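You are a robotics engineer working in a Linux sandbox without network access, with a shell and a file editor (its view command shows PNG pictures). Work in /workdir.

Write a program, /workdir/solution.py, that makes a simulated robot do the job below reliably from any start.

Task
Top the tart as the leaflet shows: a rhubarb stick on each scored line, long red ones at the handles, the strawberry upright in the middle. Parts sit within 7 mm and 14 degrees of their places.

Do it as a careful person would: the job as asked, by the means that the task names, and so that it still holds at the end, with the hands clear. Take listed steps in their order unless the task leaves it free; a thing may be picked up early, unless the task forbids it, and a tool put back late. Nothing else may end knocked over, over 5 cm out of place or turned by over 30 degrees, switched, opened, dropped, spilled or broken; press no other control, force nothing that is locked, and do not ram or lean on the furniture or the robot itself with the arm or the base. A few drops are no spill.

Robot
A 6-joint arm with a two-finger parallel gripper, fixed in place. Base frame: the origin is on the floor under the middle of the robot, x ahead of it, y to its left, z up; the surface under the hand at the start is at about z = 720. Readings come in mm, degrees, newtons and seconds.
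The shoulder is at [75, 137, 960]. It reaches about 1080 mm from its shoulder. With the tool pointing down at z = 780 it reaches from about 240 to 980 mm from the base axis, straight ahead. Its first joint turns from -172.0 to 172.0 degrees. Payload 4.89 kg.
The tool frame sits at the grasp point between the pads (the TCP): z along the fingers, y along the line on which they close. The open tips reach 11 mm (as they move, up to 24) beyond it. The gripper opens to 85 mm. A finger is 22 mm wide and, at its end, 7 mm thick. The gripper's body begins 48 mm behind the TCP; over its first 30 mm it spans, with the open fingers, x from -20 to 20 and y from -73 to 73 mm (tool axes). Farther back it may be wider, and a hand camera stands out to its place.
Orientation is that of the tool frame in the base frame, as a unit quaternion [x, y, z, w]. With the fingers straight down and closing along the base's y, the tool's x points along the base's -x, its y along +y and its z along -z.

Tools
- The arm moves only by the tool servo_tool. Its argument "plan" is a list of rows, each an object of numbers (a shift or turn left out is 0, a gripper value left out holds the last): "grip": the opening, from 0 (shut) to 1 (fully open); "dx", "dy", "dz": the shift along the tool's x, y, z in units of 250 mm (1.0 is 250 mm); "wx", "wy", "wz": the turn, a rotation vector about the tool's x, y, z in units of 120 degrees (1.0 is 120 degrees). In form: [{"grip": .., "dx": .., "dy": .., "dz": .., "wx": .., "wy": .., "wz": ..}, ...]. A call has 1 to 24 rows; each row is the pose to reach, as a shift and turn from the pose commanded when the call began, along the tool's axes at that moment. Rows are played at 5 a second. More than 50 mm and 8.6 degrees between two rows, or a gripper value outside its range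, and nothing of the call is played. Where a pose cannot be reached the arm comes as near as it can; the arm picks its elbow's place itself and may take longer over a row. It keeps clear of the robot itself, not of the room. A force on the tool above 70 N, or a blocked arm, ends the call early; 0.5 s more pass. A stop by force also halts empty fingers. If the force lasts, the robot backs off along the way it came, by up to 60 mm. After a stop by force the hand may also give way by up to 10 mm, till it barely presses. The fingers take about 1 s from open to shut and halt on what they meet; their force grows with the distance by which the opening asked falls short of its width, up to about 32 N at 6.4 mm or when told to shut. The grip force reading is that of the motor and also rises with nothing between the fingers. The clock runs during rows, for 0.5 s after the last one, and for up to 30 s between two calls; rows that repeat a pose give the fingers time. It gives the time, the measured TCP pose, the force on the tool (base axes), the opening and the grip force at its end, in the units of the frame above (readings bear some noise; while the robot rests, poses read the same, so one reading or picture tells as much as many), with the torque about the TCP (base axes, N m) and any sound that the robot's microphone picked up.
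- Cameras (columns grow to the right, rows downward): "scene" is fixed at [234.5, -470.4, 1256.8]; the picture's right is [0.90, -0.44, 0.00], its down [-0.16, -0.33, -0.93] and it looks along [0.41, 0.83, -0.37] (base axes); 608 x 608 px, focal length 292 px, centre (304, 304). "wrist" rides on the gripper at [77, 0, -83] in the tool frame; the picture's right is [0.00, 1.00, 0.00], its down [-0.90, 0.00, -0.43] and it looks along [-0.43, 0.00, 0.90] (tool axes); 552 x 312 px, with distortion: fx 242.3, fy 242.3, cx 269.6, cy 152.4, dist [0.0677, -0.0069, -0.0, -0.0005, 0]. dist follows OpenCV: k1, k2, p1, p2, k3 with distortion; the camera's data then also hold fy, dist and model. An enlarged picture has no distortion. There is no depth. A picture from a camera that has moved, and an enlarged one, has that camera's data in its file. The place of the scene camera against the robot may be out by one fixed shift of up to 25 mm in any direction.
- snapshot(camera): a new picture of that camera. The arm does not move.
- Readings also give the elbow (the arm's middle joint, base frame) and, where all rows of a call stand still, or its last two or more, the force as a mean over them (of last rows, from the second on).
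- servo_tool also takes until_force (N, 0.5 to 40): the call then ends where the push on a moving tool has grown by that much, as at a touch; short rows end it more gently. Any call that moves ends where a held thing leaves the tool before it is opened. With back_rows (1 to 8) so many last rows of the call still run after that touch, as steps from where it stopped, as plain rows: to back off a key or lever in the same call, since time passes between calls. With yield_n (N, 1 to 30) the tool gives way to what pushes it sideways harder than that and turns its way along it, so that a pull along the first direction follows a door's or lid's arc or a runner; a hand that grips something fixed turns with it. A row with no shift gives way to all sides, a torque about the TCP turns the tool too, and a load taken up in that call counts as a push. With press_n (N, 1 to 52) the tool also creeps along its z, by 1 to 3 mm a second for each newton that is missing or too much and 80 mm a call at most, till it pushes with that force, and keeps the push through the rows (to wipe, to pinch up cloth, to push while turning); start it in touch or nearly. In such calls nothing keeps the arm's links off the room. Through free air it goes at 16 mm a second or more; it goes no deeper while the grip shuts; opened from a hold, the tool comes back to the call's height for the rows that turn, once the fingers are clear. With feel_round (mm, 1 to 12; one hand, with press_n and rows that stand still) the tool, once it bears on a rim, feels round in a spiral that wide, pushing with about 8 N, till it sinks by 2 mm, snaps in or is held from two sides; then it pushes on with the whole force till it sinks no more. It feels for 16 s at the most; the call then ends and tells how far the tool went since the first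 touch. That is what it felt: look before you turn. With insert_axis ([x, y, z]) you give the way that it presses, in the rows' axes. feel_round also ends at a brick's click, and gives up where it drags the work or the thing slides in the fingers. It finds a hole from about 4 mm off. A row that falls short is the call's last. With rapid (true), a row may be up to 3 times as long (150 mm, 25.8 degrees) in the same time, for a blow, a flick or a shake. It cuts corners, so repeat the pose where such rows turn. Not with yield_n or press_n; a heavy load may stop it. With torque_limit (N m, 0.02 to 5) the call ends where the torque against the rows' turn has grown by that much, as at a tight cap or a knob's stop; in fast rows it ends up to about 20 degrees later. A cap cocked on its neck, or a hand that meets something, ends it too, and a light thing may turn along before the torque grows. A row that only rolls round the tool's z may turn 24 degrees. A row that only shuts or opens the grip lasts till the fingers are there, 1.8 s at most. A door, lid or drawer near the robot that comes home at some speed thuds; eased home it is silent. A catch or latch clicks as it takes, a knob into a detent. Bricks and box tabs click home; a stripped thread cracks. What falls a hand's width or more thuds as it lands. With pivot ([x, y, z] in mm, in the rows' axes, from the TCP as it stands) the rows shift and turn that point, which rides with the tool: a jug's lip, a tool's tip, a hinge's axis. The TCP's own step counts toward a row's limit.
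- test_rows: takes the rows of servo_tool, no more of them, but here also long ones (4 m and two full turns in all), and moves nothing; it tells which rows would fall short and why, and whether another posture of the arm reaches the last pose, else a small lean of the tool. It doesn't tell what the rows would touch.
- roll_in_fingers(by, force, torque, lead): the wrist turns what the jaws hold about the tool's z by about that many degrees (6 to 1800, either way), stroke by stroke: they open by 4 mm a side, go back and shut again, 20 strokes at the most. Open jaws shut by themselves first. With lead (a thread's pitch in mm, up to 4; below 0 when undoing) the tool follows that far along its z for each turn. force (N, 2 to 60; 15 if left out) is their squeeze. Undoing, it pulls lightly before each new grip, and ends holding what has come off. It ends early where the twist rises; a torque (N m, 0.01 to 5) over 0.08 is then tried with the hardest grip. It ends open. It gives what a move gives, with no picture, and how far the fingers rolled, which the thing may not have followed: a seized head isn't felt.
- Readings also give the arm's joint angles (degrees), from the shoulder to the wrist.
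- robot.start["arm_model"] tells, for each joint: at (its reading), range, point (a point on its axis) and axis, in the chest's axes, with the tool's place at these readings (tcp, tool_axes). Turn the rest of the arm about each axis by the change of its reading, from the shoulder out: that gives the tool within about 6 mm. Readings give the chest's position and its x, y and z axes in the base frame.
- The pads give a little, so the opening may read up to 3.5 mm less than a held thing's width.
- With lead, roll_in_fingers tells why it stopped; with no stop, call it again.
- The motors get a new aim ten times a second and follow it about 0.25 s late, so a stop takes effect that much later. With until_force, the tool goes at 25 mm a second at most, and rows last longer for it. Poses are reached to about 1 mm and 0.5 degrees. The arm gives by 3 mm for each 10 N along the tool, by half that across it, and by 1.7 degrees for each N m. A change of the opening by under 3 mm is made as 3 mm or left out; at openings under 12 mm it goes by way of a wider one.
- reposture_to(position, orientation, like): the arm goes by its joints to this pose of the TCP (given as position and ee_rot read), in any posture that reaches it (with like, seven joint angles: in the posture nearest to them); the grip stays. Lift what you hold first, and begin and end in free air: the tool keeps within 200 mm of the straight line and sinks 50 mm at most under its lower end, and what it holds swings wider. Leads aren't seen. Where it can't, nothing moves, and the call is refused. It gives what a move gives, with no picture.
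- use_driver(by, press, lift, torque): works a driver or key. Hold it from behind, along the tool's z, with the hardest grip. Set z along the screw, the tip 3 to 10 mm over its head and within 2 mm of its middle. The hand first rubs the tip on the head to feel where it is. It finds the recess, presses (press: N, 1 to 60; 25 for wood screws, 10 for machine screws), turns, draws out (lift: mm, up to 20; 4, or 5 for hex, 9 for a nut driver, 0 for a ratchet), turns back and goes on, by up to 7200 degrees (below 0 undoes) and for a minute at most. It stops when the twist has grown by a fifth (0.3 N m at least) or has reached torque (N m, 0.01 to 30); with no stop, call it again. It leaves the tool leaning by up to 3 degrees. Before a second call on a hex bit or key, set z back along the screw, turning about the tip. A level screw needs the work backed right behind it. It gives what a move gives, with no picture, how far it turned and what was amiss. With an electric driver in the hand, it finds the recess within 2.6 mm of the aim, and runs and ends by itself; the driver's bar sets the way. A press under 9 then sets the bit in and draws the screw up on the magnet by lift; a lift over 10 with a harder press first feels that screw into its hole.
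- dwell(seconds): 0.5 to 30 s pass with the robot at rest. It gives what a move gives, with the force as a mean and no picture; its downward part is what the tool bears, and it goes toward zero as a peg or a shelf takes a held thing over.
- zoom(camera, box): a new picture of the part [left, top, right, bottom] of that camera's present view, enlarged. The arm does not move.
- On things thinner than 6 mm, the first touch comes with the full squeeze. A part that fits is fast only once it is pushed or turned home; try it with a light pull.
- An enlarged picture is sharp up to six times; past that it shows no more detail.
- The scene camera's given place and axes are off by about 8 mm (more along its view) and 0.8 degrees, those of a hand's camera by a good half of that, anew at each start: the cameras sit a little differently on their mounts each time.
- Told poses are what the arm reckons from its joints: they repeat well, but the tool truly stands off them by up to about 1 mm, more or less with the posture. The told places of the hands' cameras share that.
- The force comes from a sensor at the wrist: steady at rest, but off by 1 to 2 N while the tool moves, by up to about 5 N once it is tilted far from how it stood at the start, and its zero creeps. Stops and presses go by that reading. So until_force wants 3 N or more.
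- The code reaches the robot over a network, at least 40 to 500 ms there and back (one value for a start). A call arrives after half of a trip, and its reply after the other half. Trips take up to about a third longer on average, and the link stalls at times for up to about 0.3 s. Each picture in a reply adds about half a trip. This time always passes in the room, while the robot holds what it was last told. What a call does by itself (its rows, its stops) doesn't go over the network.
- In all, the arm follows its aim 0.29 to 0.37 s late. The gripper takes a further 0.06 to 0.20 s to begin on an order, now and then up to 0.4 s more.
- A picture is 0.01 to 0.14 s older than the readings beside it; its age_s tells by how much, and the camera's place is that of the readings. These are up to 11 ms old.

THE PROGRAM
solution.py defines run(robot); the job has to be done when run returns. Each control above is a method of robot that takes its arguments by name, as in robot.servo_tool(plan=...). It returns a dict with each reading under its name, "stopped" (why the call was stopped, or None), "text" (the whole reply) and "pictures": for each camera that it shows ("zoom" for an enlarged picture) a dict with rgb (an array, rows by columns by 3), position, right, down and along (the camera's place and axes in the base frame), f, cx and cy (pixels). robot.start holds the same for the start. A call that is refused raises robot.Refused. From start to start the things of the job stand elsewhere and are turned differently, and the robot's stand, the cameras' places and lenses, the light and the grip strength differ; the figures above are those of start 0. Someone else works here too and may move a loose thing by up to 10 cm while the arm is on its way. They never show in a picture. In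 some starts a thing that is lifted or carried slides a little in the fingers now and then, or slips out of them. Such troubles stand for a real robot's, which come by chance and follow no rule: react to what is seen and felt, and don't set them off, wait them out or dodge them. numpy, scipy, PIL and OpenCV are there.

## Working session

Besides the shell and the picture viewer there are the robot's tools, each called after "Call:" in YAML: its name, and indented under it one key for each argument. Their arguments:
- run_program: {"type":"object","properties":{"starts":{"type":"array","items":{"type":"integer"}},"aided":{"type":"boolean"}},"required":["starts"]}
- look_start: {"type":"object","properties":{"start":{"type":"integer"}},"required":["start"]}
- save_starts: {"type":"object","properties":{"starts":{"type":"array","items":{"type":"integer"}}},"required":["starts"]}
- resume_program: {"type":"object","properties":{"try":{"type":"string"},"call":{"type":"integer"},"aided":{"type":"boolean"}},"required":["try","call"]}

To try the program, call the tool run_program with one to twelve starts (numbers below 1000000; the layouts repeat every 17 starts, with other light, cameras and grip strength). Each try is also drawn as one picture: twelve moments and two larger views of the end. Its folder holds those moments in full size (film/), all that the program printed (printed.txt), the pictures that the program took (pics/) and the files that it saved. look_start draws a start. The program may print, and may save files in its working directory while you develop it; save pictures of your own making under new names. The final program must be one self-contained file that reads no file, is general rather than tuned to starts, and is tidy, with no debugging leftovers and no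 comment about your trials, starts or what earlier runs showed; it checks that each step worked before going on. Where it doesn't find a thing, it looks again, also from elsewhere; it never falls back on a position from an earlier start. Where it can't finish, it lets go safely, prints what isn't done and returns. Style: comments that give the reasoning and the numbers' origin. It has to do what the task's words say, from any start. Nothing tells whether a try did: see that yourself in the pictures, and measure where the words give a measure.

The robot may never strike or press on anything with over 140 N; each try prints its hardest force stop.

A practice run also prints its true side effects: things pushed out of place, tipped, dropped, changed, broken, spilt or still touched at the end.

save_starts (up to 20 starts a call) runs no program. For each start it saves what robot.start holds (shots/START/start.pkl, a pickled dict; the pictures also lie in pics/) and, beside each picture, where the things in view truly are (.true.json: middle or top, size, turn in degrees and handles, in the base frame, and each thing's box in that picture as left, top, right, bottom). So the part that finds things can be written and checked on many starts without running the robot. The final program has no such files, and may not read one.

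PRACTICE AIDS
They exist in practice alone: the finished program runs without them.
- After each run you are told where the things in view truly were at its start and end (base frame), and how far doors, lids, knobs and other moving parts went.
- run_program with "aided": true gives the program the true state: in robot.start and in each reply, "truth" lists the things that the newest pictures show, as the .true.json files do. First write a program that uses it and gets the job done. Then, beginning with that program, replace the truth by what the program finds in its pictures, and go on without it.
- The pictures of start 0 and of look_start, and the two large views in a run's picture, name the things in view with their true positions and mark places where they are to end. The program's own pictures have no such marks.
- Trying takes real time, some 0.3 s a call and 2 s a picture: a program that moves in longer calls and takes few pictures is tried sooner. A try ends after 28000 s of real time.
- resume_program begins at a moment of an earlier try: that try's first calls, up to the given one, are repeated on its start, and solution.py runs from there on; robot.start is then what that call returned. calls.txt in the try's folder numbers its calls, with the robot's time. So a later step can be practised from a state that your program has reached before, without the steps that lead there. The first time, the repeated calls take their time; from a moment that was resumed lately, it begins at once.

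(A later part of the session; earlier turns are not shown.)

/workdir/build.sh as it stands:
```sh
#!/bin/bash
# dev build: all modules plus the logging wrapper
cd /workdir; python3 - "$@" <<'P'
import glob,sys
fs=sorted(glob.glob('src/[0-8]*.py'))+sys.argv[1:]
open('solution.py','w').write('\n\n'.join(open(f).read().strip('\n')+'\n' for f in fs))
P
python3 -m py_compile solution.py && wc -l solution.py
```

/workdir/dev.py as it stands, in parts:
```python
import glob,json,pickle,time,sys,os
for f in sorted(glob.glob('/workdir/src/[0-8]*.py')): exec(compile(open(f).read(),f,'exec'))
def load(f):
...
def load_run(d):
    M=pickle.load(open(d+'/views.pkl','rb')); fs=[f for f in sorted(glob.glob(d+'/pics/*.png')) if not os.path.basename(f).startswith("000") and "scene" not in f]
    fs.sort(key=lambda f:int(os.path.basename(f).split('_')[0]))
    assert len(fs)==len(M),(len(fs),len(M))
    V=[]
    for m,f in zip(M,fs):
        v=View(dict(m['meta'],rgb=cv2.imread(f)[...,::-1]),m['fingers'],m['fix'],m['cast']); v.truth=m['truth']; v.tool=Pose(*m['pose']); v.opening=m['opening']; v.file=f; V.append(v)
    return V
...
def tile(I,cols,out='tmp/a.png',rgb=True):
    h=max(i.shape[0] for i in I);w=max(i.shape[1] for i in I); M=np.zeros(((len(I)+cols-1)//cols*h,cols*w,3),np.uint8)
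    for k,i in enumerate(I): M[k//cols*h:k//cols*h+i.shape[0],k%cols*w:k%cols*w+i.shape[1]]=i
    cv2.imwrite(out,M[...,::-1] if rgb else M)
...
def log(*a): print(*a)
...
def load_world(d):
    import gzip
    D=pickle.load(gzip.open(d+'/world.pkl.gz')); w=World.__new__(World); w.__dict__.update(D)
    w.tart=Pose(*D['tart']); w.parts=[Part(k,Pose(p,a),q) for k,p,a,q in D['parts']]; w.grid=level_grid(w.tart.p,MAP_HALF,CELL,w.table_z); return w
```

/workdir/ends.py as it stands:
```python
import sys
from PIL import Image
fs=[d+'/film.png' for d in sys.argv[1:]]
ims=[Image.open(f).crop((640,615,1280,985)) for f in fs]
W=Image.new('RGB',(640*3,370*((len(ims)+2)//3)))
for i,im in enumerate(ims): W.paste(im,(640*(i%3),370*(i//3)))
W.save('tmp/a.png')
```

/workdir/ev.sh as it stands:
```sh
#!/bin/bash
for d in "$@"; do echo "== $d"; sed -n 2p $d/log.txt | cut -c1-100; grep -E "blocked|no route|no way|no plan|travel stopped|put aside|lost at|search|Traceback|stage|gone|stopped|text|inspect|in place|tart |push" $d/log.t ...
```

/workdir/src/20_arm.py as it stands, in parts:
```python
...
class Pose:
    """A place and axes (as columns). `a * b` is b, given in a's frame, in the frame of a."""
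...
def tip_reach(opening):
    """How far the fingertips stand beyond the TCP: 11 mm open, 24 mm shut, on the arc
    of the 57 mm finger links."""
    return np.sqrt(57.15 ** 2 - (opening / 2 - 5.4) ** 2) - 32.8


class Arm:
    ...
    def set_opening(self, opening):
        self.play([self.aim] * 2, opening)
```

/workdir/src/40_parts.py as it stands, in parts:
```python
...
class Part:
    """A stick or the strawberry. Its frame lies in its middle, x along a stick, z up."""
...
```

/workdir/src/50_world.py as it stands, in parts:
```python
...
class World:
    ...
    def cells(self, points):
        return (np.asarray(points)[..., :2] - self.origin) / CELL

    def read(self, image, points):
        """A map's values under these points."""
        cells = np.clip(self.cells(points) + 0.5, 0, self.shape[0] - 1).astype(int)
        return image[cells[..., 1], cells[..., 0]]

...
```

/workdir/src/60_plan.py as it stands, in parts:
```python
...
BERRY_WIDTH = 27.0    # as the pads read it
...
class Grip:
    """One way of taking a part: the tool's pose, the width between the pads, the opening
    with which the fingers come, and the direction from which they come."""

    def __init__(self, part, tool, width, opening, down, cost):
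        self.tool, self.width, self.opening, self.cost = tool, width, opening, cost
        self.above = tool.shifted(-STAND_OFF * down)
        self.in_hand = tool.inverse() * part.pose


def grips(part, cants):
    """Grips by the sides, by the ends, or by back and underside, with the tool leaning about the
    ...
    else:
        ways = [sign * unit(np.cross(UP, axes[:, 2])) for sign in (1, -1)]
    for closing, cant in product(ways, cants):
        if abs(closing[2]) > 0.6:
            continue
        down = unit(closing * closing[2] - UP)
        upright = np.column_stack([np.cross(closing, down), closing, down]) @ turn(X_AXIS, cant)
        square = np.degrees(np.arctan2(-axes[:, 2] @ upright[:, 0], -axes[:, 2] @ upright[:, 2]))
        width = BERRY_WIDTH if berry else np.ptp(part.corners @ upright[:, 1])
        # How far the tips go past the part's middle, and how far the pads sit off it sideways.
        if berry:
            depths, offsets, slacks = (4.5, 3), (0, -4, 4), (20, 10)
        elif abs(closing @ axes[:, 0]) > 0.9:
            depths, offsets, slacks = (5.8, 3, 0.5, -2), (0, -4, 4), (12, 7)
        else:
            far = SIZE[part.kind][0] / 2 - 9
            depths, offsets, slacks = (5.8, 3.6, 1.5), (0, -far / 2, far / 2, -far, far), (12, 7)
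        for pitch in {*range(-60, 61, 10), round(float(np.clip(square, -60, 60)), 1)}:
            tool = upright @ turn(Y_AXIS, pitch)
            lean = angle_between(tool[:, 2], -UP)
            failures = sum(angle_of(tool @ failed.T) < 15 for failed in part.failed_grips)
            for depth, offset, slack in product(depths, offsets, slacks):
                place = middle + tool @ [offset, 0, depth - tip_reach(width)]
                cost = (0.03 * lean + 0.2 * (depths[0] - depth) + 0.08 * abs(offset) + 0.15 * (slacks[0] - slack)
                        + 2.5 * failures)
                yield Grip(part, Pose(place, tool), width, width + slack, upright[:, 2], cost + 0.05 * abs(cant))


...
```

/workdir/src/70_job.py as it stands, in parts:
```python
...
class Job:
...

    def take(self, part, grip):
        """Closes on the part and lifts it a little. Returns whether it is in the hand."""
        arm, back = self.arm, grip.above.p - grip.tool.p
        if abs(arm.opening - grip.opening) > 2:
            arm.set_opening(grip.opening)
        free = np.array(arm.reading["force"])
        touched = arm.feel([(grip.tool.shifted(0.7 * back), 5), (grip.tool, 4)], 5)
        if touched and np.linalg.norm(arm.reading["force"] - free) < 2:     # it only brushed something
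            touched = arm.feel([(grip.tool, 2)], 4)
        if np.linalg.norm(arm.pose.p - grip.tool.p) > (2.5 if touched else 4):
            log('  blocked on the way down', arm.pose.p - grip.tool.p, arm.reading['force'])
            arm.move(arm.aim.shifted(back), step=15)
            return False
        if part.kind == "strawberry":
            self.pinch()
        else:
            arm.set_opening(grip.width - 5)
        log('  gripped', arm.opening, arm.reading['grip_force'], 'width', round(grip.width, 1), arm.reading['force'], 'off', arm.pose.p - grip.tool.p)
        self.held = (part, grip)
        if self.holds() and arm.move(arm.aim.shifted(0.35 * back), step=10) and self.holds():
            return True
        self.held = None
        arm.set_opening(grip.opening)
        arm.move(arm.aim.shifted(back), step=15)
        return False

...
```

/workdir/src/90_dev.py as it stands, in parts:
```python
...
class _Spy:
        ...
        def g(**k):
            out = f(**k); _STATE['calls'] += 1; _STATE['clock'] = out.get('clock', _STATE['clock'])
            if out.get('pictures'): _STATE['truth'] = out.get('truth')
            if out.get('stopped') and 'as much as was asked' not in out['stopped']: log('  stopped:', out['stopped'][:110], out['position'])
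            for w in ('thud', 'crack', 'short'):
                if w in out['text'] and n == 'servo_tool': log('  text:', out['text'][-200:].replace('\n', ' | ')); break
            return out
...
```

```bash
cd /workdir && ./ev.sh runs/034_* | grep -v -E "  tart \(|calibrated|\] inspect$" | cut -c1-130; python3 ends.py runs/034_*
```

```text
== runs/034_start68
[66s c30 v15] parts {'strawberry': 1, 'pink': 6, 'red': 6, 'green': 6}
[232s c108 v39]   in place already
[457s c216 v73]   plan stage 20.3 w 50 62 lean 30 in hand [ 0.   0.  22.9] goal [372.2 600.8 737.4] y150 p0 r-102
[483s c228 v76]   plan stage 13.1 w 50 62 lean 40 in hand [ 0.   0.  20.4] goal [372.2 600.8 738.4] y150 p0 r-15
[632s c297 v97]   plan stage 11.2 w 50 62 lean 20 in hand [-0.   0.  17.9] goal [336.2 408.8 728.4] y90 p0 r0
[698s c327 v106]   plan stage 11.7 w 19 31 lean 30 in hand [ 8.  -0.  20.6] goal [494.2 250.8 728.4] y-30 p0 r0
[797s c373 v122]   in place already
== runs/034_start71
[2s c3 v1]   text: 's body; short by 25.0 mm and 0.0 degrees) | joints allow a turn about the tool's z of: [80.0, -260.0] | chest 
[214s c97 v33]   plan stage 10.2 w 32 44 lean 10 in hand [ 4.   0.  17.6] goal [494.1 321.8 728. ] y30 p0 r0
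[442s c205 v66]   plan stage 9.3 w 50 62 lean 10 in hand [-0.   0.  17.9] goal [494.1 321.8 728. ] y60 p0 r0
[580s c270 v85]   plan stage 9.3 w 50 62 lean 10 in hand [-0.   0.  17.9] goal [494.1 321.8 728. ] y30 p0 r0
[640s c297 v92]   plan stage 11.1 w 50 62 lean 10 in hand [ 4.   0.  17.9] goal [494.1 321.8 728. ] y150 p0 r0
[771s c348 v106]   plan stage 21.7 w 50 62 lean 40 in hand [ 0.   0.  22.9] goal [336.1 479.8 729.1] y30 p0 r87
[806s c363 v109]   plan stage 12.2 w 50 62 lean 10 in hand [-4.   0.  15.1] goal [336.1 479.8 730. ] y90 p0 r15
== runs/034_start74
[4s c3 v1]   text: t's body; short by 34.0 mm and 0.0 degrees) | joints allow a turn about the tool's z of: [100.0, -250.0] | ches
== runs/034_start75
[58s c30 v15] parts {'strawberry': 1, 'pink': 6, 'red': 6, 'green': 6}
[257s c121 v43]   no plan
[332s c144 v50]   plan stage 10.6 w 50 62 lean 0 in hand [ 4.  -0.  17.9] goal [529.9 215.7 730.5] y30 p0 r15
[626s c285 v92]   plan stage 9.6 w 50 62 lean 10 in hand [-4.   0.  17.9] goal [529.9 215.7 728.5] y30 p0 r0
[680s c310 v99]   plan stage 10.0 w 50 62 lean 20 in hand [ 0.   0.  17.9] goal [529.9 215.7 728.5] y30 p0 r0
== runs/034_start76
[67s c30 v15] parts {'strawberry': 1, 'pink': 6, 'red': 6, 'green': 6}
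[240s c100 v34]   plan stage 12.1 w 16 28 lean 50 in hand [-7.   0.  18.5] goal [298.8 540.  728.6] y180 p0 r0
[356s c153 v49]   blocked on the way down [0.2 0.2 3.5] [1.1, -0.5, -0.1]
[667s c296 v93]   plan stage 9.8 w 50 62 lean 15 in hand [ 0.   0.  17.9] goal [298.8 540.  728.6] y0 p0 r0
[735s c324 v101]   plan stage 13.0 w 50 62 lean 32 in hand [-0.   0.  17.9] goal [448.8 360.  730.6] y-120 p0 r15
== runs/034_start77
[62s c30 v15] parts {'strawberry': 1, 'pink': 6, 'red': 6, 'green': 6}
[538s c244 v80]   plan stage 9.1 w 50 62 lean 10 in hand [ 4.  -0.  15.1] goal [228.  529.7 728.1] y60 p0 r0
[667s c298 v95]   plan stage 10.8 w 50 62 lean 10 in hand [-4.   0.  17.9] goal [228.  529.7 728.1] y90 p0 r0
== runs/034_start78
[59s c30 v15] parts {'strawberry': 1, 'pink': 6, 'red': 6, 'green': 6}
[162s c70 v27]   plan stage 20.7 w 32 44 lean 20 in hand [-4.   0.  25.4] goal [389.9 391.3 728. ] y-120 p0 r-102
[191s c84 v31]   plan stage 13.6 w 32 44 lean 40 in hand [ 0.   0.  25.4] goal [369.9 479.3 729.7] y-120 p0 r-15
[333s c149 v50]   plan stage 13.2 w 16 28 lean 40 in hand [ 3.5  0.  22.8] goal [369.9 479.3 728.1] y-150 p0 r0
[467s c214 v69]   plan stage 9.0 w 50 62 lean 10 in hand [ 4.   0.  15.1] goal [369.9 479.3 728.1] y60 p0 r0
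[556s c253 v80]   plan stage 21.7 w 50 62 lean 50 in hand [-4.  -0.  22.9] goal [369.9 479.3 729.2] y60 p0 r87
[598s c269 v84]   plan stage 12.1 w 50 62 lean 10 in hand [-4.  -0.  15.1] goal [389.9 391.3 730.1] y60 p0 r15
[746s c338 v104]   plan stage 10.0 w 50 62 lean 20 in hand [ 0.  -0.  17.9] goal [369.9 479.3 728.1] y30 p0 r0
== runs/034_start79
[56s c30 v15] parts {'strawberry': 1, 'pink': 6, 'red': 6, 'green': 6}
[254s c119 v40]   plan stage 12.7 w 32 44 lean 40 in hand [ 0.   0.  25.4] goal [285.3 575.5 736.7] y120 p0 r0
[431s c199 v63]   plan stage 10.2 w 50 62 lean 10 in hand [ 4.   0.  15.1] goal [473.3 285.5 728.7] y30 p0 r0
[437s c201 v63]   blocked on the way down [ 0.6 -0.9  5. ] [-0.3, 0.0, 1.2]
[487s c223 v70]   plan stage 10.3 w 50 62 lean 20 in hand [ 4.   0.  17.9] goal [459.3 287.5 728.7] y30 p0 r0
[548s c249 v77]   plan stage 11.2 w 50 62 lean 20 in hand [-0.   0.  17.9] goal [459.3 287.5 728.7] y30 p0 r0
[554s c251 v77]   blocked on the way down [-0.2  0.3  3. ] [-0.9, -0.8, 0.8]
[584s c261 v80]   plan stage 12.2 w 50 62 lean 30 in hand [ 4.   0.  17.9] goal [459.3 287.5 728.7] y30 p0 r0
[591s c263 v80]   blocked on the way down [ 0.3 -0.4  3.5] [-0.7, -1.6, 1.5]
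[597s c266 v81] search red
[886s c372 v117]   plan stage 11.8 w 50 62 lean 21 in hand [-4.   0.  20.4] goal [459.3 287.5 730.7] y-150 p0 r15
== runs/034_start80
[59s c30 v15] parts {'strawberry': 1, 'pink': 6, 'red': 6, 'green': 6}
[243s c117 v44]   plan stage 10.2 w 32 44 lean 10 in hand [ 4.   0.  17.6] goal [492.9 251.  727.6] y30 p0 r0
[331s c157 v55]   plan stage 19.8 w 50 62 lean 60 in hand [-4.   0.  20.4] goal [364.9 591.  736.6] y-30 p0 r-102
[358s c169 v58]   plan stage 13.1 w 50 62 lean 40 in hand [-0.   0.  20.4] goal [364.9 591.  737.6] y-30 p0 r-15
[505s c235 v78] search red
[657s c308 v101]   plan stage 9.6 w 50 62 lean 10 in hand [-4.   0.  17.9] goal [492.9 251.  727.6] y30 p0 r0
[725s c336 v109]   plan stage 13.1 w 19 31 lean 51 in hand [-8.   0.  20.6] goal [492.9 251.  727.6] y120 p0 r0
== runs/034_start81
[71s c30 v15] parts {'strawberry': 1, 'pink': 6, 'red': 6, 'green': 6}
[146s c59 v21]   plan stage 21.1 w 32 44 lean 50 in hand [-4.   0.  22.9] goal [263.  570.9 727.3] y60 p0 r-102
[179s c72 v24]   plan stage 13.9 w 32 44 lean 30 in hand [ 0.   0.  22.9] goal [397.  398.9 730. ] y-150 p0 r30
[273s c112 v36]   plan stage 12.0 w 32 44 lean 19 in hand [ 4.   0.  20.4] goal [263.  570.9 727.4] y0 p0 r0
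[562s c232 v71]   plan stage 9.6 w 50 62 lean 10 in hand [-4.   0.  17.9] goal [263.  570.9 727.4] y60 p0 r0
[629s c259 v79]   plan stage 10.6 w 50 62 lean 22 in hand [-4.  -0.  17.9] goal [263.  570.9 727.4] y0 p0 r0
[700s c288 v86]   stopped: stopped in row 6: the held thing left the tool; the commanded pose is now the measured one [354.3, 695.
[700s c288 v86]   travel stopped [354.3 695.5 794.9] [0.3, -0.2, -0.3]
[700s c288 v86]   lost at [354.3 695.5 794.9] 13.2
[847s c351 v108]   plan stage 11.7 w 50 62 lean 13 in hand [ 0.   0.  20.4] goal [263.  570.9 727.4] y-30 p0 r0
[924s c382 v116]   plan stage 12.9 w 50 62 lean 22 in hand [ 0.   0.  22.9] goal [423.  392.9 727.4] y-120 p0 r0
[1004s c411 v123]   plan stage 21.0 w 50 62 lean 50 in hand [-4.   0.  22.9] goal [263.  570.9 728.4] y-120 p0 r-102
[1047s c428 v128]   plan stage 13.1 w 50 62 lean 30 in hand [ 0.   0.  17.9] goal [263.  570.9 730.7] y-120 p0 r-30
== runs/034_start82
[68s c30 v15] parts {'strawberry': 1, 'pink': 6, 'red': 6, 'green': 6}
[230s c96 v36]   plan stage 11.0 w 32 44 lean 10 in hand [ 0.   0.  22.9] goal [230.2 444.9 728.3] y30 p0 r0
[690s c285 v93]   plan stage 9.6 w 50 62 lean 10 in hand [-4.  -0.  17.9] goal [230.2 444.9 728.3] y60 p0 r0
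[783s c319 v101]   plan stage 15.1 w 21 33 lean 50 in hand [-16.    0.   18.3] goal [586.2 334.9 736.3] y30 p0 r0
[872s c352 v109]   plan stage 17.1 w 24 31 lean 42 in hand [-16.    0.   20.4] goal [388.2 286.9 730.2] y0 p0 r-15
[927s c371 v113]   plan stage 17.6 w 21 33 lean 50 in hand [-16.    0.   18.3] goal [586.2 334.9 736.3] y30 p0 r0
[955s c380 v114] search green
== runs/034_start83
[62s c30 v15] parts {'strawberry': 1, 'pink': 6, 'red': 6, 'green': 6}
[422s c191 v64]   plan stage 9.6 w 50 62 lean 10 in hand [-4.   0.  17.9] goal [ 319.5 -437.1  727.5] y-30 p0 r0
[624s c280 v89]   plan stage 9.3 w 50 62 lean 10 in hand [ 0.   0.  17.9] goal [ 319.5 -437.1  727.5] y-60 p0 r0
[688s c307 v96]   plan stage 20.7 w 50 62 lean 30 in hand [ 0.  -0.  22.9] goal [ 319.5 -437.1  728.5] y150 p0 r-102
[718s c320 v99]   plan stage 13.1 w 50 62 lean 40 in hand [ 0.   0.  20.4] goal [ 479.5 -265.1  729.4] y150 p0 r-15
```

View /workdir/tmp/a.png

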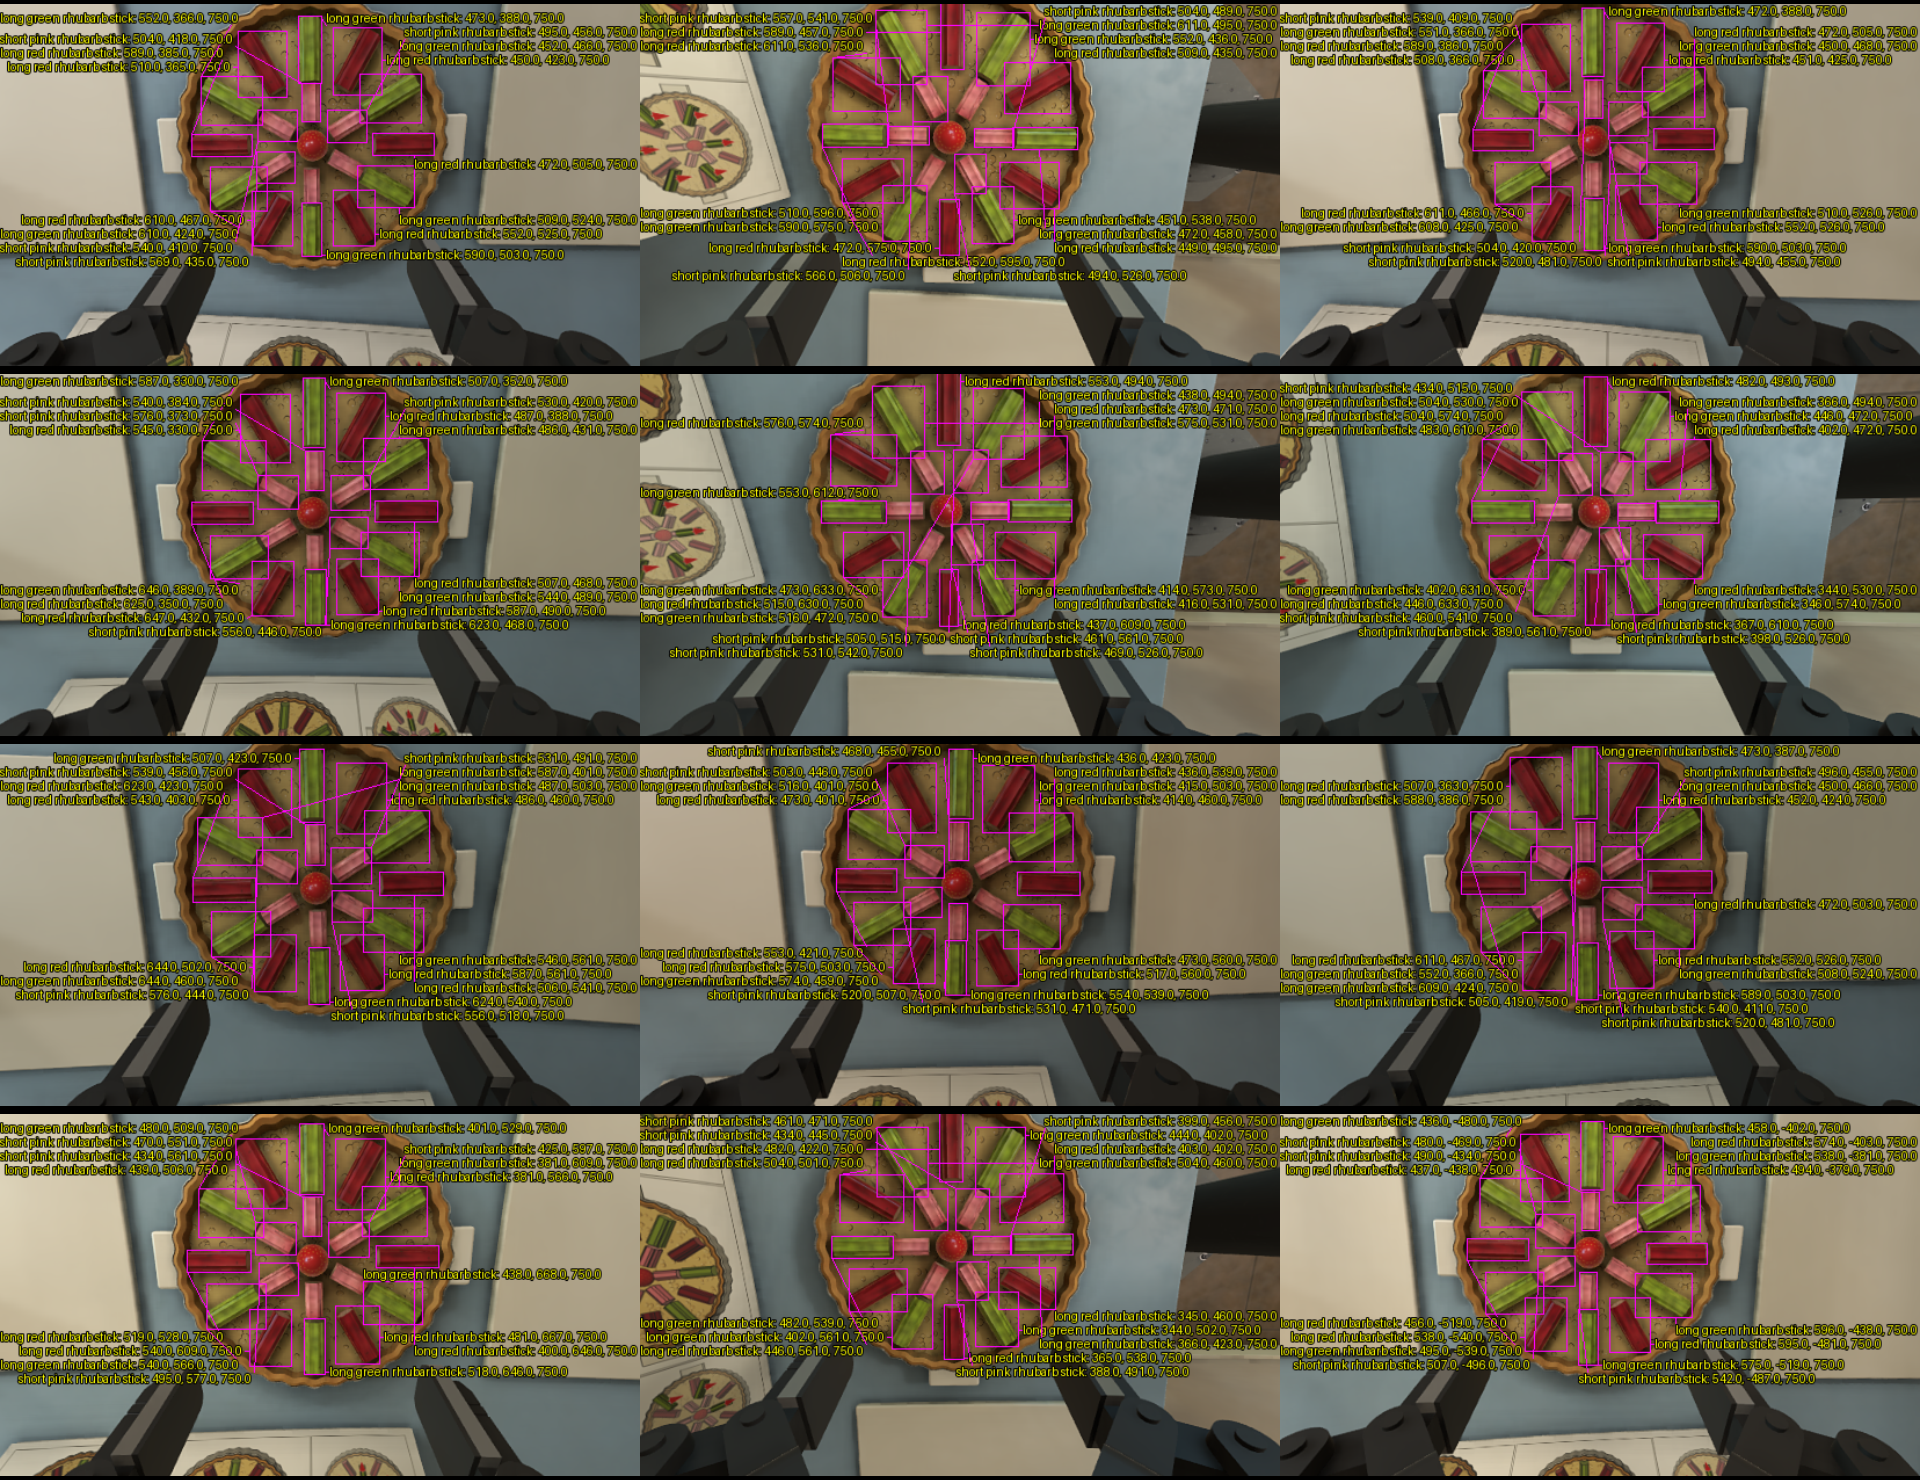

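```bash
cd /workdir && grep -B9 "in place already" runs/034_start68/log.txt | grep -v "   check .* off \[[0-2]" | cut -c1-150; echo ....; grep -n -E "touch|check|inspect" runs/034_start68/log.txt | sed -n 10,16p | cut -c1-130; echo ==== 79; awk '/^\[4[2-9][0-9]s|^\[5[0-9][0-9]s|^\[6[0-9][0-9]s/' runs/034_start79/log.txt | grep -v cramped | cut -c1-150 | head -60
```

```text
[217s c101 v35] inspect
[223s c103 v36]   tart (array([-0.4,  0.1,  0. ]), np.float64(0.0))
[223s c104 v37] slot pink 210 try 2 part pink [569.1 434.7 750.4] 0.88
[228s c106 v38]   fit pink 1 0.93 [569.  434.6 750.4] y165 p-0 r0  cert 7.7 cover [0.98]
[232s c108 v39]   fit pink 2 0.88 [569.  434.7 750.4] y165 p-0 r0  cert 20.3 cover [0.98, 0.9]
[232s c108 v39]   in place already
--
[789s c369 v120]   check pink 210 0.65 off [3.5 0.6] 
[789s c369 v120] slot pink 210 try 5 part pink [567.  435.5 750.4] 0.76
[794s c371 v121]   fit pink 1 0.82 [569.4 434.7 750.4] y164 p-0 r0  cert 9.5 cover [0.99]
[797s c373 v122]   fit pink 2 0.85 [569.6 434.8 750. ] y164 p-3 r0  cert 23.0 cover [0.99, 0.91]
[797s c373 v122]   in place already
....
45:[217s c101 v35]   check pink 210 0.76 off [3.6 0.4] 
46:[217s c101 v35] inspect
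48:[223s c104 v37]   check pink 30 0.9 off [0.8 0.3] 
49:[223s c104 v37]   check pink 90 0.88 off [1.4 0.3] 
50:[223s c104 v37]   check strawberry 0 0.81 off [0.9 0. ] 
51:[223s c104 v37]   check pink 150 0.89 off [0.2 0. ] 
67:[281s c128 v45]   touch [ 0.8 -0.1  0. ]
==== 79
[423s c196 v62]   fit red 1 0.81 [643.7 174.7 736.7] y37 p-0 r-0  cert 11.7 cover [0.93]
[431s c199 v63]   fit red 2 0.84 [643.5 175.1 736.7] y37 p-0 r-0  cert 20.0 cover [0.92, 0.94]
[431s c199 v63]   plan stage 10.2 w 50 62 lean 10 in hand [ 4.   0.  15.1] goal [473.3 285.5 728.7] y30 p0 r0
[437s c201 v63]   blocked on the way down [ 0.6 -0.9  5. ] [-0.3, 0.0, 1.2]
[447s c206 v64] slot red 180 try 2 part red [384.7 677.6 736.7] 0.89
[456s c208 v65]   fit red 1 0.88 [383.3 677.4 736.7] y57 p-0 r0  cert 14.4 cover [0.94]
[459s c210 v66]   fit red 2 0.74 [383.5 677.  736.7] y57 p-0 r0  cert 25.4 cover [0.94, 0.88]
[459s c210 v66]   plan final 0.2 w 19 31 lean 0 in hand [-0.   0.  18.4] goal [553.3 422.8 750.7] y135 p0 r0
[465s c212 v66]   gripped 18.4 11.4 width 18.6 [-0.5, -0.5, 0.2] off [-0.6  0.4 -0.1]
[471s c215 v67]   in hand 0.29 [0.9 0.  0. ] [ 0. -0.  0.] 
[476s c216 v67]   touch [-0.9 -0.7 -0.3]
[479s c219 v68]   check red 180 0.86 off [1.4 0.2] 
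[479s c219 v68] slot red 240 try 1 part red [270.9 755.6 736.7] 0.89
[483s c221 v69]   fit red 1 0.88 [269.8 755.5 736.7] y25 p0 r0  cert 11.8 cover [0.95]
[487s c223 v70]   fit red 2 0.89 [269.3 755.8 735.5] y26 p-0 r0  cert 21.3 cover [0.97, 0.99]
[487s c223 v70]   plan stage 10.3 w 50 62 lean 20 in hand [ 4.   0.  17.9] goal [459.3 287.5 728.7] y30 p0 r0
[495s c225 v70]   gripped 48.8 10.6 width 50.0 [-0.3, 2.0, 2.4] off [-0.9 -0.7  1. ]
[501s c228 v71]   in hand 0.8 [-1.2  0.3  0.3] [ 0. -0.  0.] 
[506s c229 v71]   touch [-0.6  0.3  0.2]
[509s c231 v71] slot red 240 try 2 part red [459.3 287.5 728.7] 0.83
[514s c233 v72]   fit red 1 0.96 [460.1 286.3 728.7] y29 p-0 r-0  cert 10.4 cover [0.95]
[517s c235 v73]   fit red 2 0.88 [460.3 286.1 728.7] y30 p0 r-0  cert 22.0 cover [0.94, 0.9]
[517s c235 v73]   plan final 0.0 w 19 31 lean 0 in hand [ 0.  -0.  18.4] goal [575.1 502.4 750.7] y15 p0 r0
[523s c237 v73]   gripped 18.4 11.5 width 18.6 [0.0, 0.3, 0.5] off [ 0.2  0.1 -0.2]
[527s c240 v74]   in hand 0.66 [ 0.1  0.  -0.1] [ 0.  -0.3 -0. ] 
[532s c241 v74]   touch [ 0.2  0.2 -0.1]
[535s c244 v75]   check red 240 0.77 off [0.6 0. ] 
[535s c244 v75] slot red 300 try 1 part red [643.8 175.9 736.7] 0.89
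[542s c246 v76]   fit red 1 0.78 [643.2 174.9 736.7] y37 p0 r0  cert 16.0 cover [0.89]
[548s c249 v77]   fit red 2 0.7 [643.1 175.3 736.7] y37 p0 r0  cert 29.0 cover [0.88, 0.91]
[548s c249 v77]   plan stage 11.2 w 50 62 lean 20 in hand [-0.   0.  17.9] goal [459.3 287.5 728.7] y30 p0 r0
[554s c251 v77]   blocked on the way down [-0.2  0.3  3. ] [-0.9, -0.8, 0.8]
[566s c257 v78] slot red 300 try 2 part red [643.  175.  736.7] 0.9
[580s c259 v79]   fit red 1 0.81 [643.7 174.4 736.7] y37 p-0 r-0  cert 9.4 cover [0.93]
[584s c261 v80]   fit red 2 0.74 [643.5 174.8 736.7] y37 p-0 r-0  cert 16.0 cover [0.92, 0.93]
[584s c261 v80]   plan stage 12.2 w 50 62 lean 30 in hand [ 4.   0.  17.9] goal [459.3 287.5 728.7] y30 p0 r0
[591s c263 v80]   blocked on the way down [ 0.3 -0.4  3.5] [-0.7, -1.6, 1.5]
[597s c266 v81] search red
[678s c280 v88] slot red 300 try 4 part red [644.2 175.6 736.7] 0.88
[690s c282 v89]   fit red 1 0.86 [643.1 175.2 736.7] y37 p-0 r-0  cert 11.1 cover [0.93]
[694s c284 v90]   fit red 2 0.83 [643.1 175.3 736.7] y37 p0 r-0  cert 23.7 cover [0.93, 0.89]
[694s c284 v90]   plan final 1.3 w 19 31 lean 0 in hand [ 0.   0.  18.4] goal [517.1 561.  750.7] y75 p0 r0
```

```bash
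cd /workdir && awk '/^\[7[6-9][0-9]s|^\[[89][0-9][0-9]s|^\[10[0-4][0-9]s/' runs/034_start82/log.txt | grep -v cramped | cut -c1-150 | head -60
```

```text
[764s c313 v100]   fit green 2 0.86 [151.  731.7 734. ] y-2 p10 r-9  cert 20.2 cover [0.94, 0.98]
[783s c319 v101]   fit green 3 0.82 [150.8 732.1 733.7] y-2 p11 r-9  cert 34.5 cover [0.94, 0.98, 0.91]
[783s c319 v101]   plan stage 15.1 w 21 33 lean 50 in hand [-16.    0.   18.3] goal [586.2 334.9 736.3] y30 p0 r0
[793s c321 v101]   gripped 17.6 3.7 width 21.2 [0.5, 0.5, 4.4] off [-0.   0.6  0.5]
[805s c327 v102] slot green 270 try 2 part green [ 72.4 574.7 728.3] 0.89
[813s c329 v103]   fit green 1 0.86 [ 76.9 570.1 736.3] y51 p-0 r0  cert 1.6 cover [0.94]
[816s c331 v104]   fit green 2 0.93 [ 76.5 570.6 735.1] y-129 p-0 r0  cert 7.9 cover [0.96, 0.91]
[816s c331 v104]   plan final 0.5 w 19 31 lean 0 in hand [-0.   0.  20.6] goal [482.6 539.2 750.3] y-135 p0 r0
[824s c333 v104]   gripped 17.9 15.8 width 18.6 [-0.3, -0.3, 0.2] off [-0.8 -1.1  0.2]
[830s c336 v105]   in hand 0.7 [-0.4  0.1  0. ] [ 0.  0. -0.] 
[836s c337 v105]   touch [-0.7 -0.8 -1.1]
[840s c340 v106]   check green 270 0.89 off [0.7 0. ] 
[840s c340 v106] slot green 330 try 1 part green [150.3 734.7 728.3] 0.81
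[845s c342 v107]   fit green 1 0.73 [149.5 731.  736.3] y3 p0 r-0  cert 11.9 cover [0.94]
[857s c347 v108]   fit green 2 0.86 [150.6 733.5 732.4] y-2 p9 r-9  cert 29.0 cover [0.96, 0.97]
[872s c352 v109]   fit green 3 0.85 [150.5 733.5 732.5] y-2 p10 r-9  cert 41.3 cover [0.96, 0.97, 0.93]
[872s c352 v109]   plan stage 17.1 w 24 31 lean 42 in hand [-16.    0.   20.4] goal [388.2 286.9 730.2] y0 p0 r-15
[881s c354 v109]   gripped 19.2 0.1 width 24.1 [-0.2, -0.1, 3.7] off [-0.2  0.2  0.2]
[888s c358 v110] slot green 330 try 2 part green [149.1 735.5 728.3] 0.81
[896s c360 v111]   fit green 1 0.72 [149.3 731.8 736.3] y3 p-0 r-0  cert 10.7 cover [0.94]
[909s c365 v112]   fit green 2 0.83 [150.7 734.4 732.2] y-2 p9 r-9  cert 28.0 cover [0.97, 0.97]
[927s c371 v113]   fit green 3 0.81 [150.5 734.3 732.3] y-2 p10 r-9  cert 43.5 cover [0.96, 0.97, 0.92]
[927s c371 v113]   plan stage 17.6 w 21 33 lean 50 in hand [-16.    0.   18.3] goal [586.2 334.9 736.3] y30 p0 r0
[935s c373 v113]   gripped 17.6 5.8 width 21.0 [-0.3, 0.3, 4.4] off [-0.5 -0.4  0.8]
[945s c377 v114]   in hand 0.68 [-0.3  0.1  0.1] [-0.  -0.1  0. ] 
[951s c378 v114]   touch [ 0.4  0.1 -0.9]
[955s c380 v114] search green
[1015s c394 v121] slot green 330 try 4 part green [588.2 336.  736.3] 0.79
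[1025s c396 v122]   fit green 1 0.76 [587.3 335.6 736.3] y28 p-0 r-0  cert 10.3 cover [0.9]
[1028s c398 v123]   fit green 2 0.72 [587.1 335.4 736.3] y29 p-0 r-0  cert 22.9 cover [0.9, 0.87]
[1028s c398 v123]   plan final 0.6 w 19 31 lean 0 in hand [ 0.   0.  20.6] goal [402.9 560.6 750.3] y105 p0 r0
[1035s c400 v123]   gripped 17.9 16.2 width 18.6 [-0.8, 0.5, 0.7] off [-0.6  0.1  0.1]
[1041s c403 v124]   in hand 0.69 [0.6 0.  0.1] [ 0.   0.1 -0. ] 
[1047s c404 v124]   touch [-0.1 -1.2 -0.1]
```

```bash
cd /workdir && cat show.py | head -30; cat > t20.py <<'P'
from dev import *
d='runs/034_start79'
V=load_run(d); w=load_world(d)
ims=[V[i].rgb for i in (61,62,63,76,79,89)]
tile(ims,3,'tmp/b.png')
c=w.cells(np.array([643.,175.])).astype(int)
np.set_printoptions(linewidth=250,precision=0)
H=np.maximum(w.fixed,w.floor)-w.table_z
print(np.round(H[c[1]-30:c[1]+31:4,c[0]-40:c[0]+41:4]).astype(int).clip(0,999))
P
python3 t20.py
```

```text
import cv2,numpy as np
def show_world(w,G):
    h=w.obstacles()[0]-w.table_z
    im=cv2.applyColorMap(np.uint8(np.clip(np.sqrt(np.maximum(h,0)/270)*255,0,255)),cv2.COLORMAP_VIRIDIS)
    im[h>1000]=(60,60,60); im[(~w.table)&(h<1000)]//=2
    for p in w.parts:
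        col={'red':(0,0,255),'green':(0,255,0),'pink':(200,150,255),'strawberry':(255,255,255)}[p.kind]
        cv2.fillConvexPoly(im,cv2.convexHull(np.int32(w.cells(p.corners).round())),col)
    im=im[::-1].copy()
    cv2.putText(im,' '.join(f"{k[0]}{sum(p.kind==k for p in w.parts)}" for k in G['CORNERS']),(5,60),0,.9,(255,255,255),2)
    return im
[[  0   0   0   0   0   8   8   8   8   8   0   0   0  96 120 140 164 192 184 180 172]
 [  0   0   0   0   8   8   8   8   8   8   8   0   0   0 144 160 184 196 192 184 180]
 [  0   0   0   8   8   8   8   8   8   8   8   8   0   0   0 184 208 204 196 192 184]
 [  0   0   8   8   8   8   8   8   8   8   8   8   8   0   0   0 216 208 204 204 200]
 [  0   8   8   8   8   8   8   8   8   8   8   8   8   8   0   0   0 260 216 212 260]
 [  8   8   8   8   8   8   8   8   8   8   8   8   8   8   8   0   0   0 260 216 212]
 [  8   8   8   8   8   8   8   8   8   8   8   8   8   8   8   8   0   0   0 260 216]
 [  8   8   8   8   8   8   8   8   8   8   8   8   8   8   8   8   8   0   0   0 260]
 [  8   8   8   8   8   8   8   8   8   8   8   8   8   8   8   8   8   8   0   0   0]
 [  8   8   8   8   8   8   8   8   8   8   8   8   8   8   8   8   8   8   8   0   0]
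 [  8   8   8   8   8   8   8   8   8   8   8   8   8   8   8   8   8   8   8   8   0]
 [  8   8   8   8   8   8   8   8   8   8   8   8   8   8   8   8   8   8   8   8   8]
 [  8   8   8   8   8   8   8   8   8   8   8   8   8   8   8   8   8   8   8   8   8]
 [  8   8   8   8   8   8   8   8   8   8   8   8   8   8   8   8   8   8   8   8   8]
 [  8   8   8   8   8   8   8   8   8   8   8   8   8   8   8   8   8   8   8   8   8]
 [  8   8   8   8   8   8   8   8   8   8   8   8   8   8   8   8   8   8   8   8   8]]
```

View /workdir/tmp/b.png

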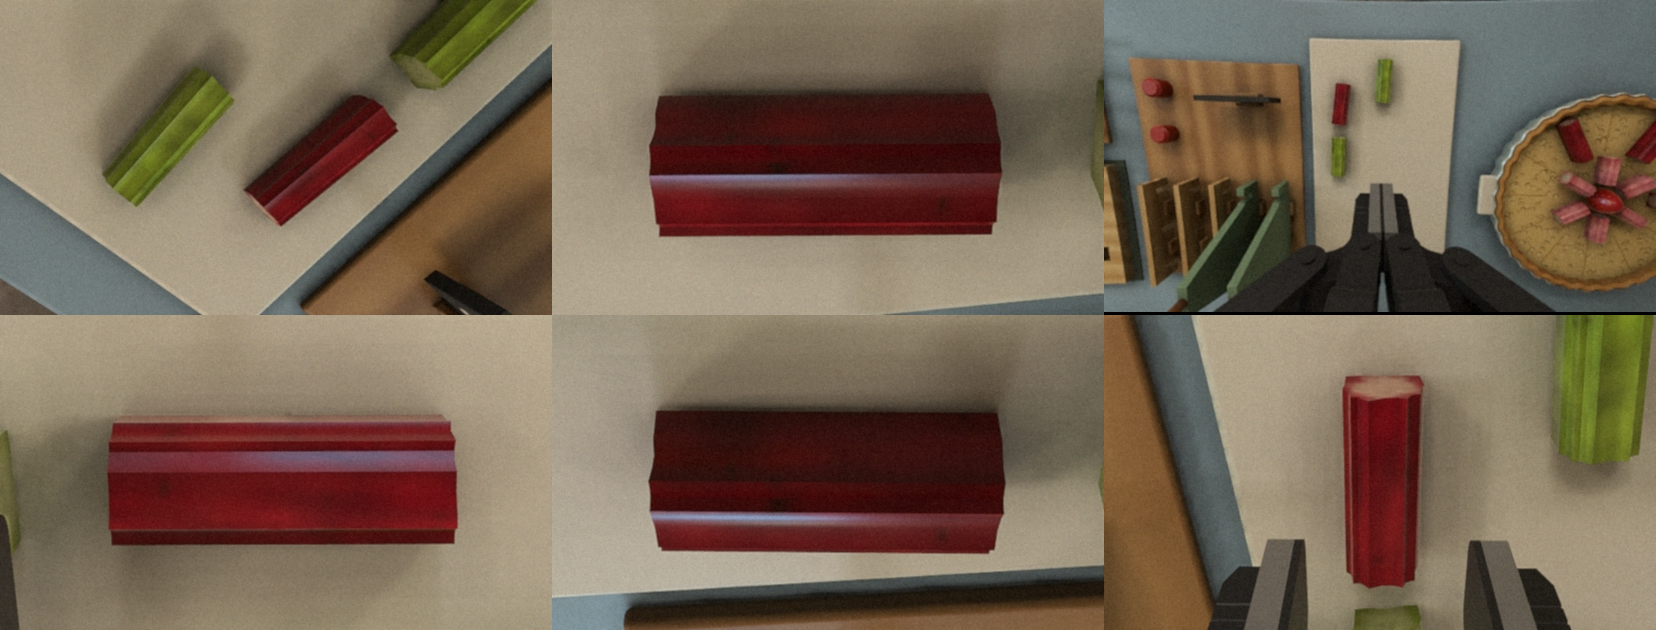

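```bash
cd /workdir && python3 - <<'P'
import glob
def sub(a, b):
    hits=[f for f in glob.glob('src/[0-8]*.py') if a in open(f).read()]
    assert len(hits)==1 and open(hits[0]).read().count(a)==1, (a,hits)
    s=open(hits[0]).read(); open(hits[0],'w').write(s.replace(a,b))
sub('''    """One way of taking a part: the tool's pose, the width between the pads, the opening
    with which the fingers come, and the direction from which they come."""

    def __init__(self, part, tool, width, opening, down, cost):
        self.tool, self.width, self.opening, self.cost = tool, width, opening, cost
''','''    """One way of taking a part: the tool's pose, the width between the pads (as the part lies, and
    once it is square to them), the opening with which the fingers come, and from which direction."""

    def __init__(self, part, tool, widths, opening, down, cost):
        self.tool, self.opening, self.cost = tool, opening, cost
        self.width, self.square_width = widths
''')
sub('''        width = BERRY_WIDTH if berry else np.ptp(part.corners @ upright[:, 1])
''','''        widths = [BERRY_WIDTH if berry else np.ptp(part.corners @ way) for way in (upright[:, 1], closing)]
''')
sub('''depth - tip_reach(width)]
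                cost = (0.03 * lean + 0.2 * (depths[0] - depth) + 0.08 * abs(offset) + 0.15 * (slacks[0] - slack)
                        + 2.5 * failures)
                yield Grip(part, Pose(place, tool), width, width + slack, upright[:, 2], cost + 0.05 * abs(cant))
''','''depth - tip_reach(widths[0])]
                cost = (0.03 * lean + 0.2 * (depths[0] - depth) + 0.08 * abs(offset) + 0.15 * (slacks[0] - slack)
                        + 0.05 * abs(cant) + 2.5 * failures)
                yield Grip(part, Pose(place, tool), widths, widths[0] + slack, upright[:, 2], cost)
''')
sub('''    def take(self, part, grip):
''','''    def squeeze(self, grip):
        """Closes on a stick. Asked for 5 mm under its width, the jaws press with about 20 N."""
        self.arm.set_opening(grip.width - 5)
        if max(self.arm.opening, grip.square_width) < grip.width - 2:       # canted pads have rolled it square
            grip.width = grip.square_width
            self.arm.set_opening(grip.width - 6)

    def take(self, part, grip):
''')
sub('''        else:
            arm.set_opening(grip.width - 5)
        log(''','''        else:
            self.squeeze(grip)
        log(''')
P
python3 - <<'P'
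from dev import *
for k in ('pink','red'):
    p=Part(k,Pose([0,0,0],np.eye(3)))
    print(k,sorted({(round(g.width,1),round(g.square_width,1)) for g in grips(p,(0,12,-12,24,-24))}))
P
./build.sh src/90_dev.py
```

```text
pink [(np.float64(15.9), np.float64(15.9)), (np.float64(16.8), np.float64(15.9)), (np.float64(16.9), np.float64(15.9)), (np.float64(18.2), np.float64(15.9)), (np.float64(18.5), np.float64(15.9)), (np.float64(32.0), np.float64(32.0)), (np.float64(34.6), np.float64(32.0)), (np.float64(35.8), np.float64(32.0))]
red [(np.float64(18.6), np.float64(18.6)), (np.float64(19.3), np.float64(18.6)), (np.float64(19.4), np.float64(18.6)), (np.float64(20.4), np.float64(18.6)), (np.float64(20.7), np.float64(18.6)), (np.float64(50.0), np.float64(50.0)), (np.float64(52.2), np.float64(50.0))]
1937 solution.py
```

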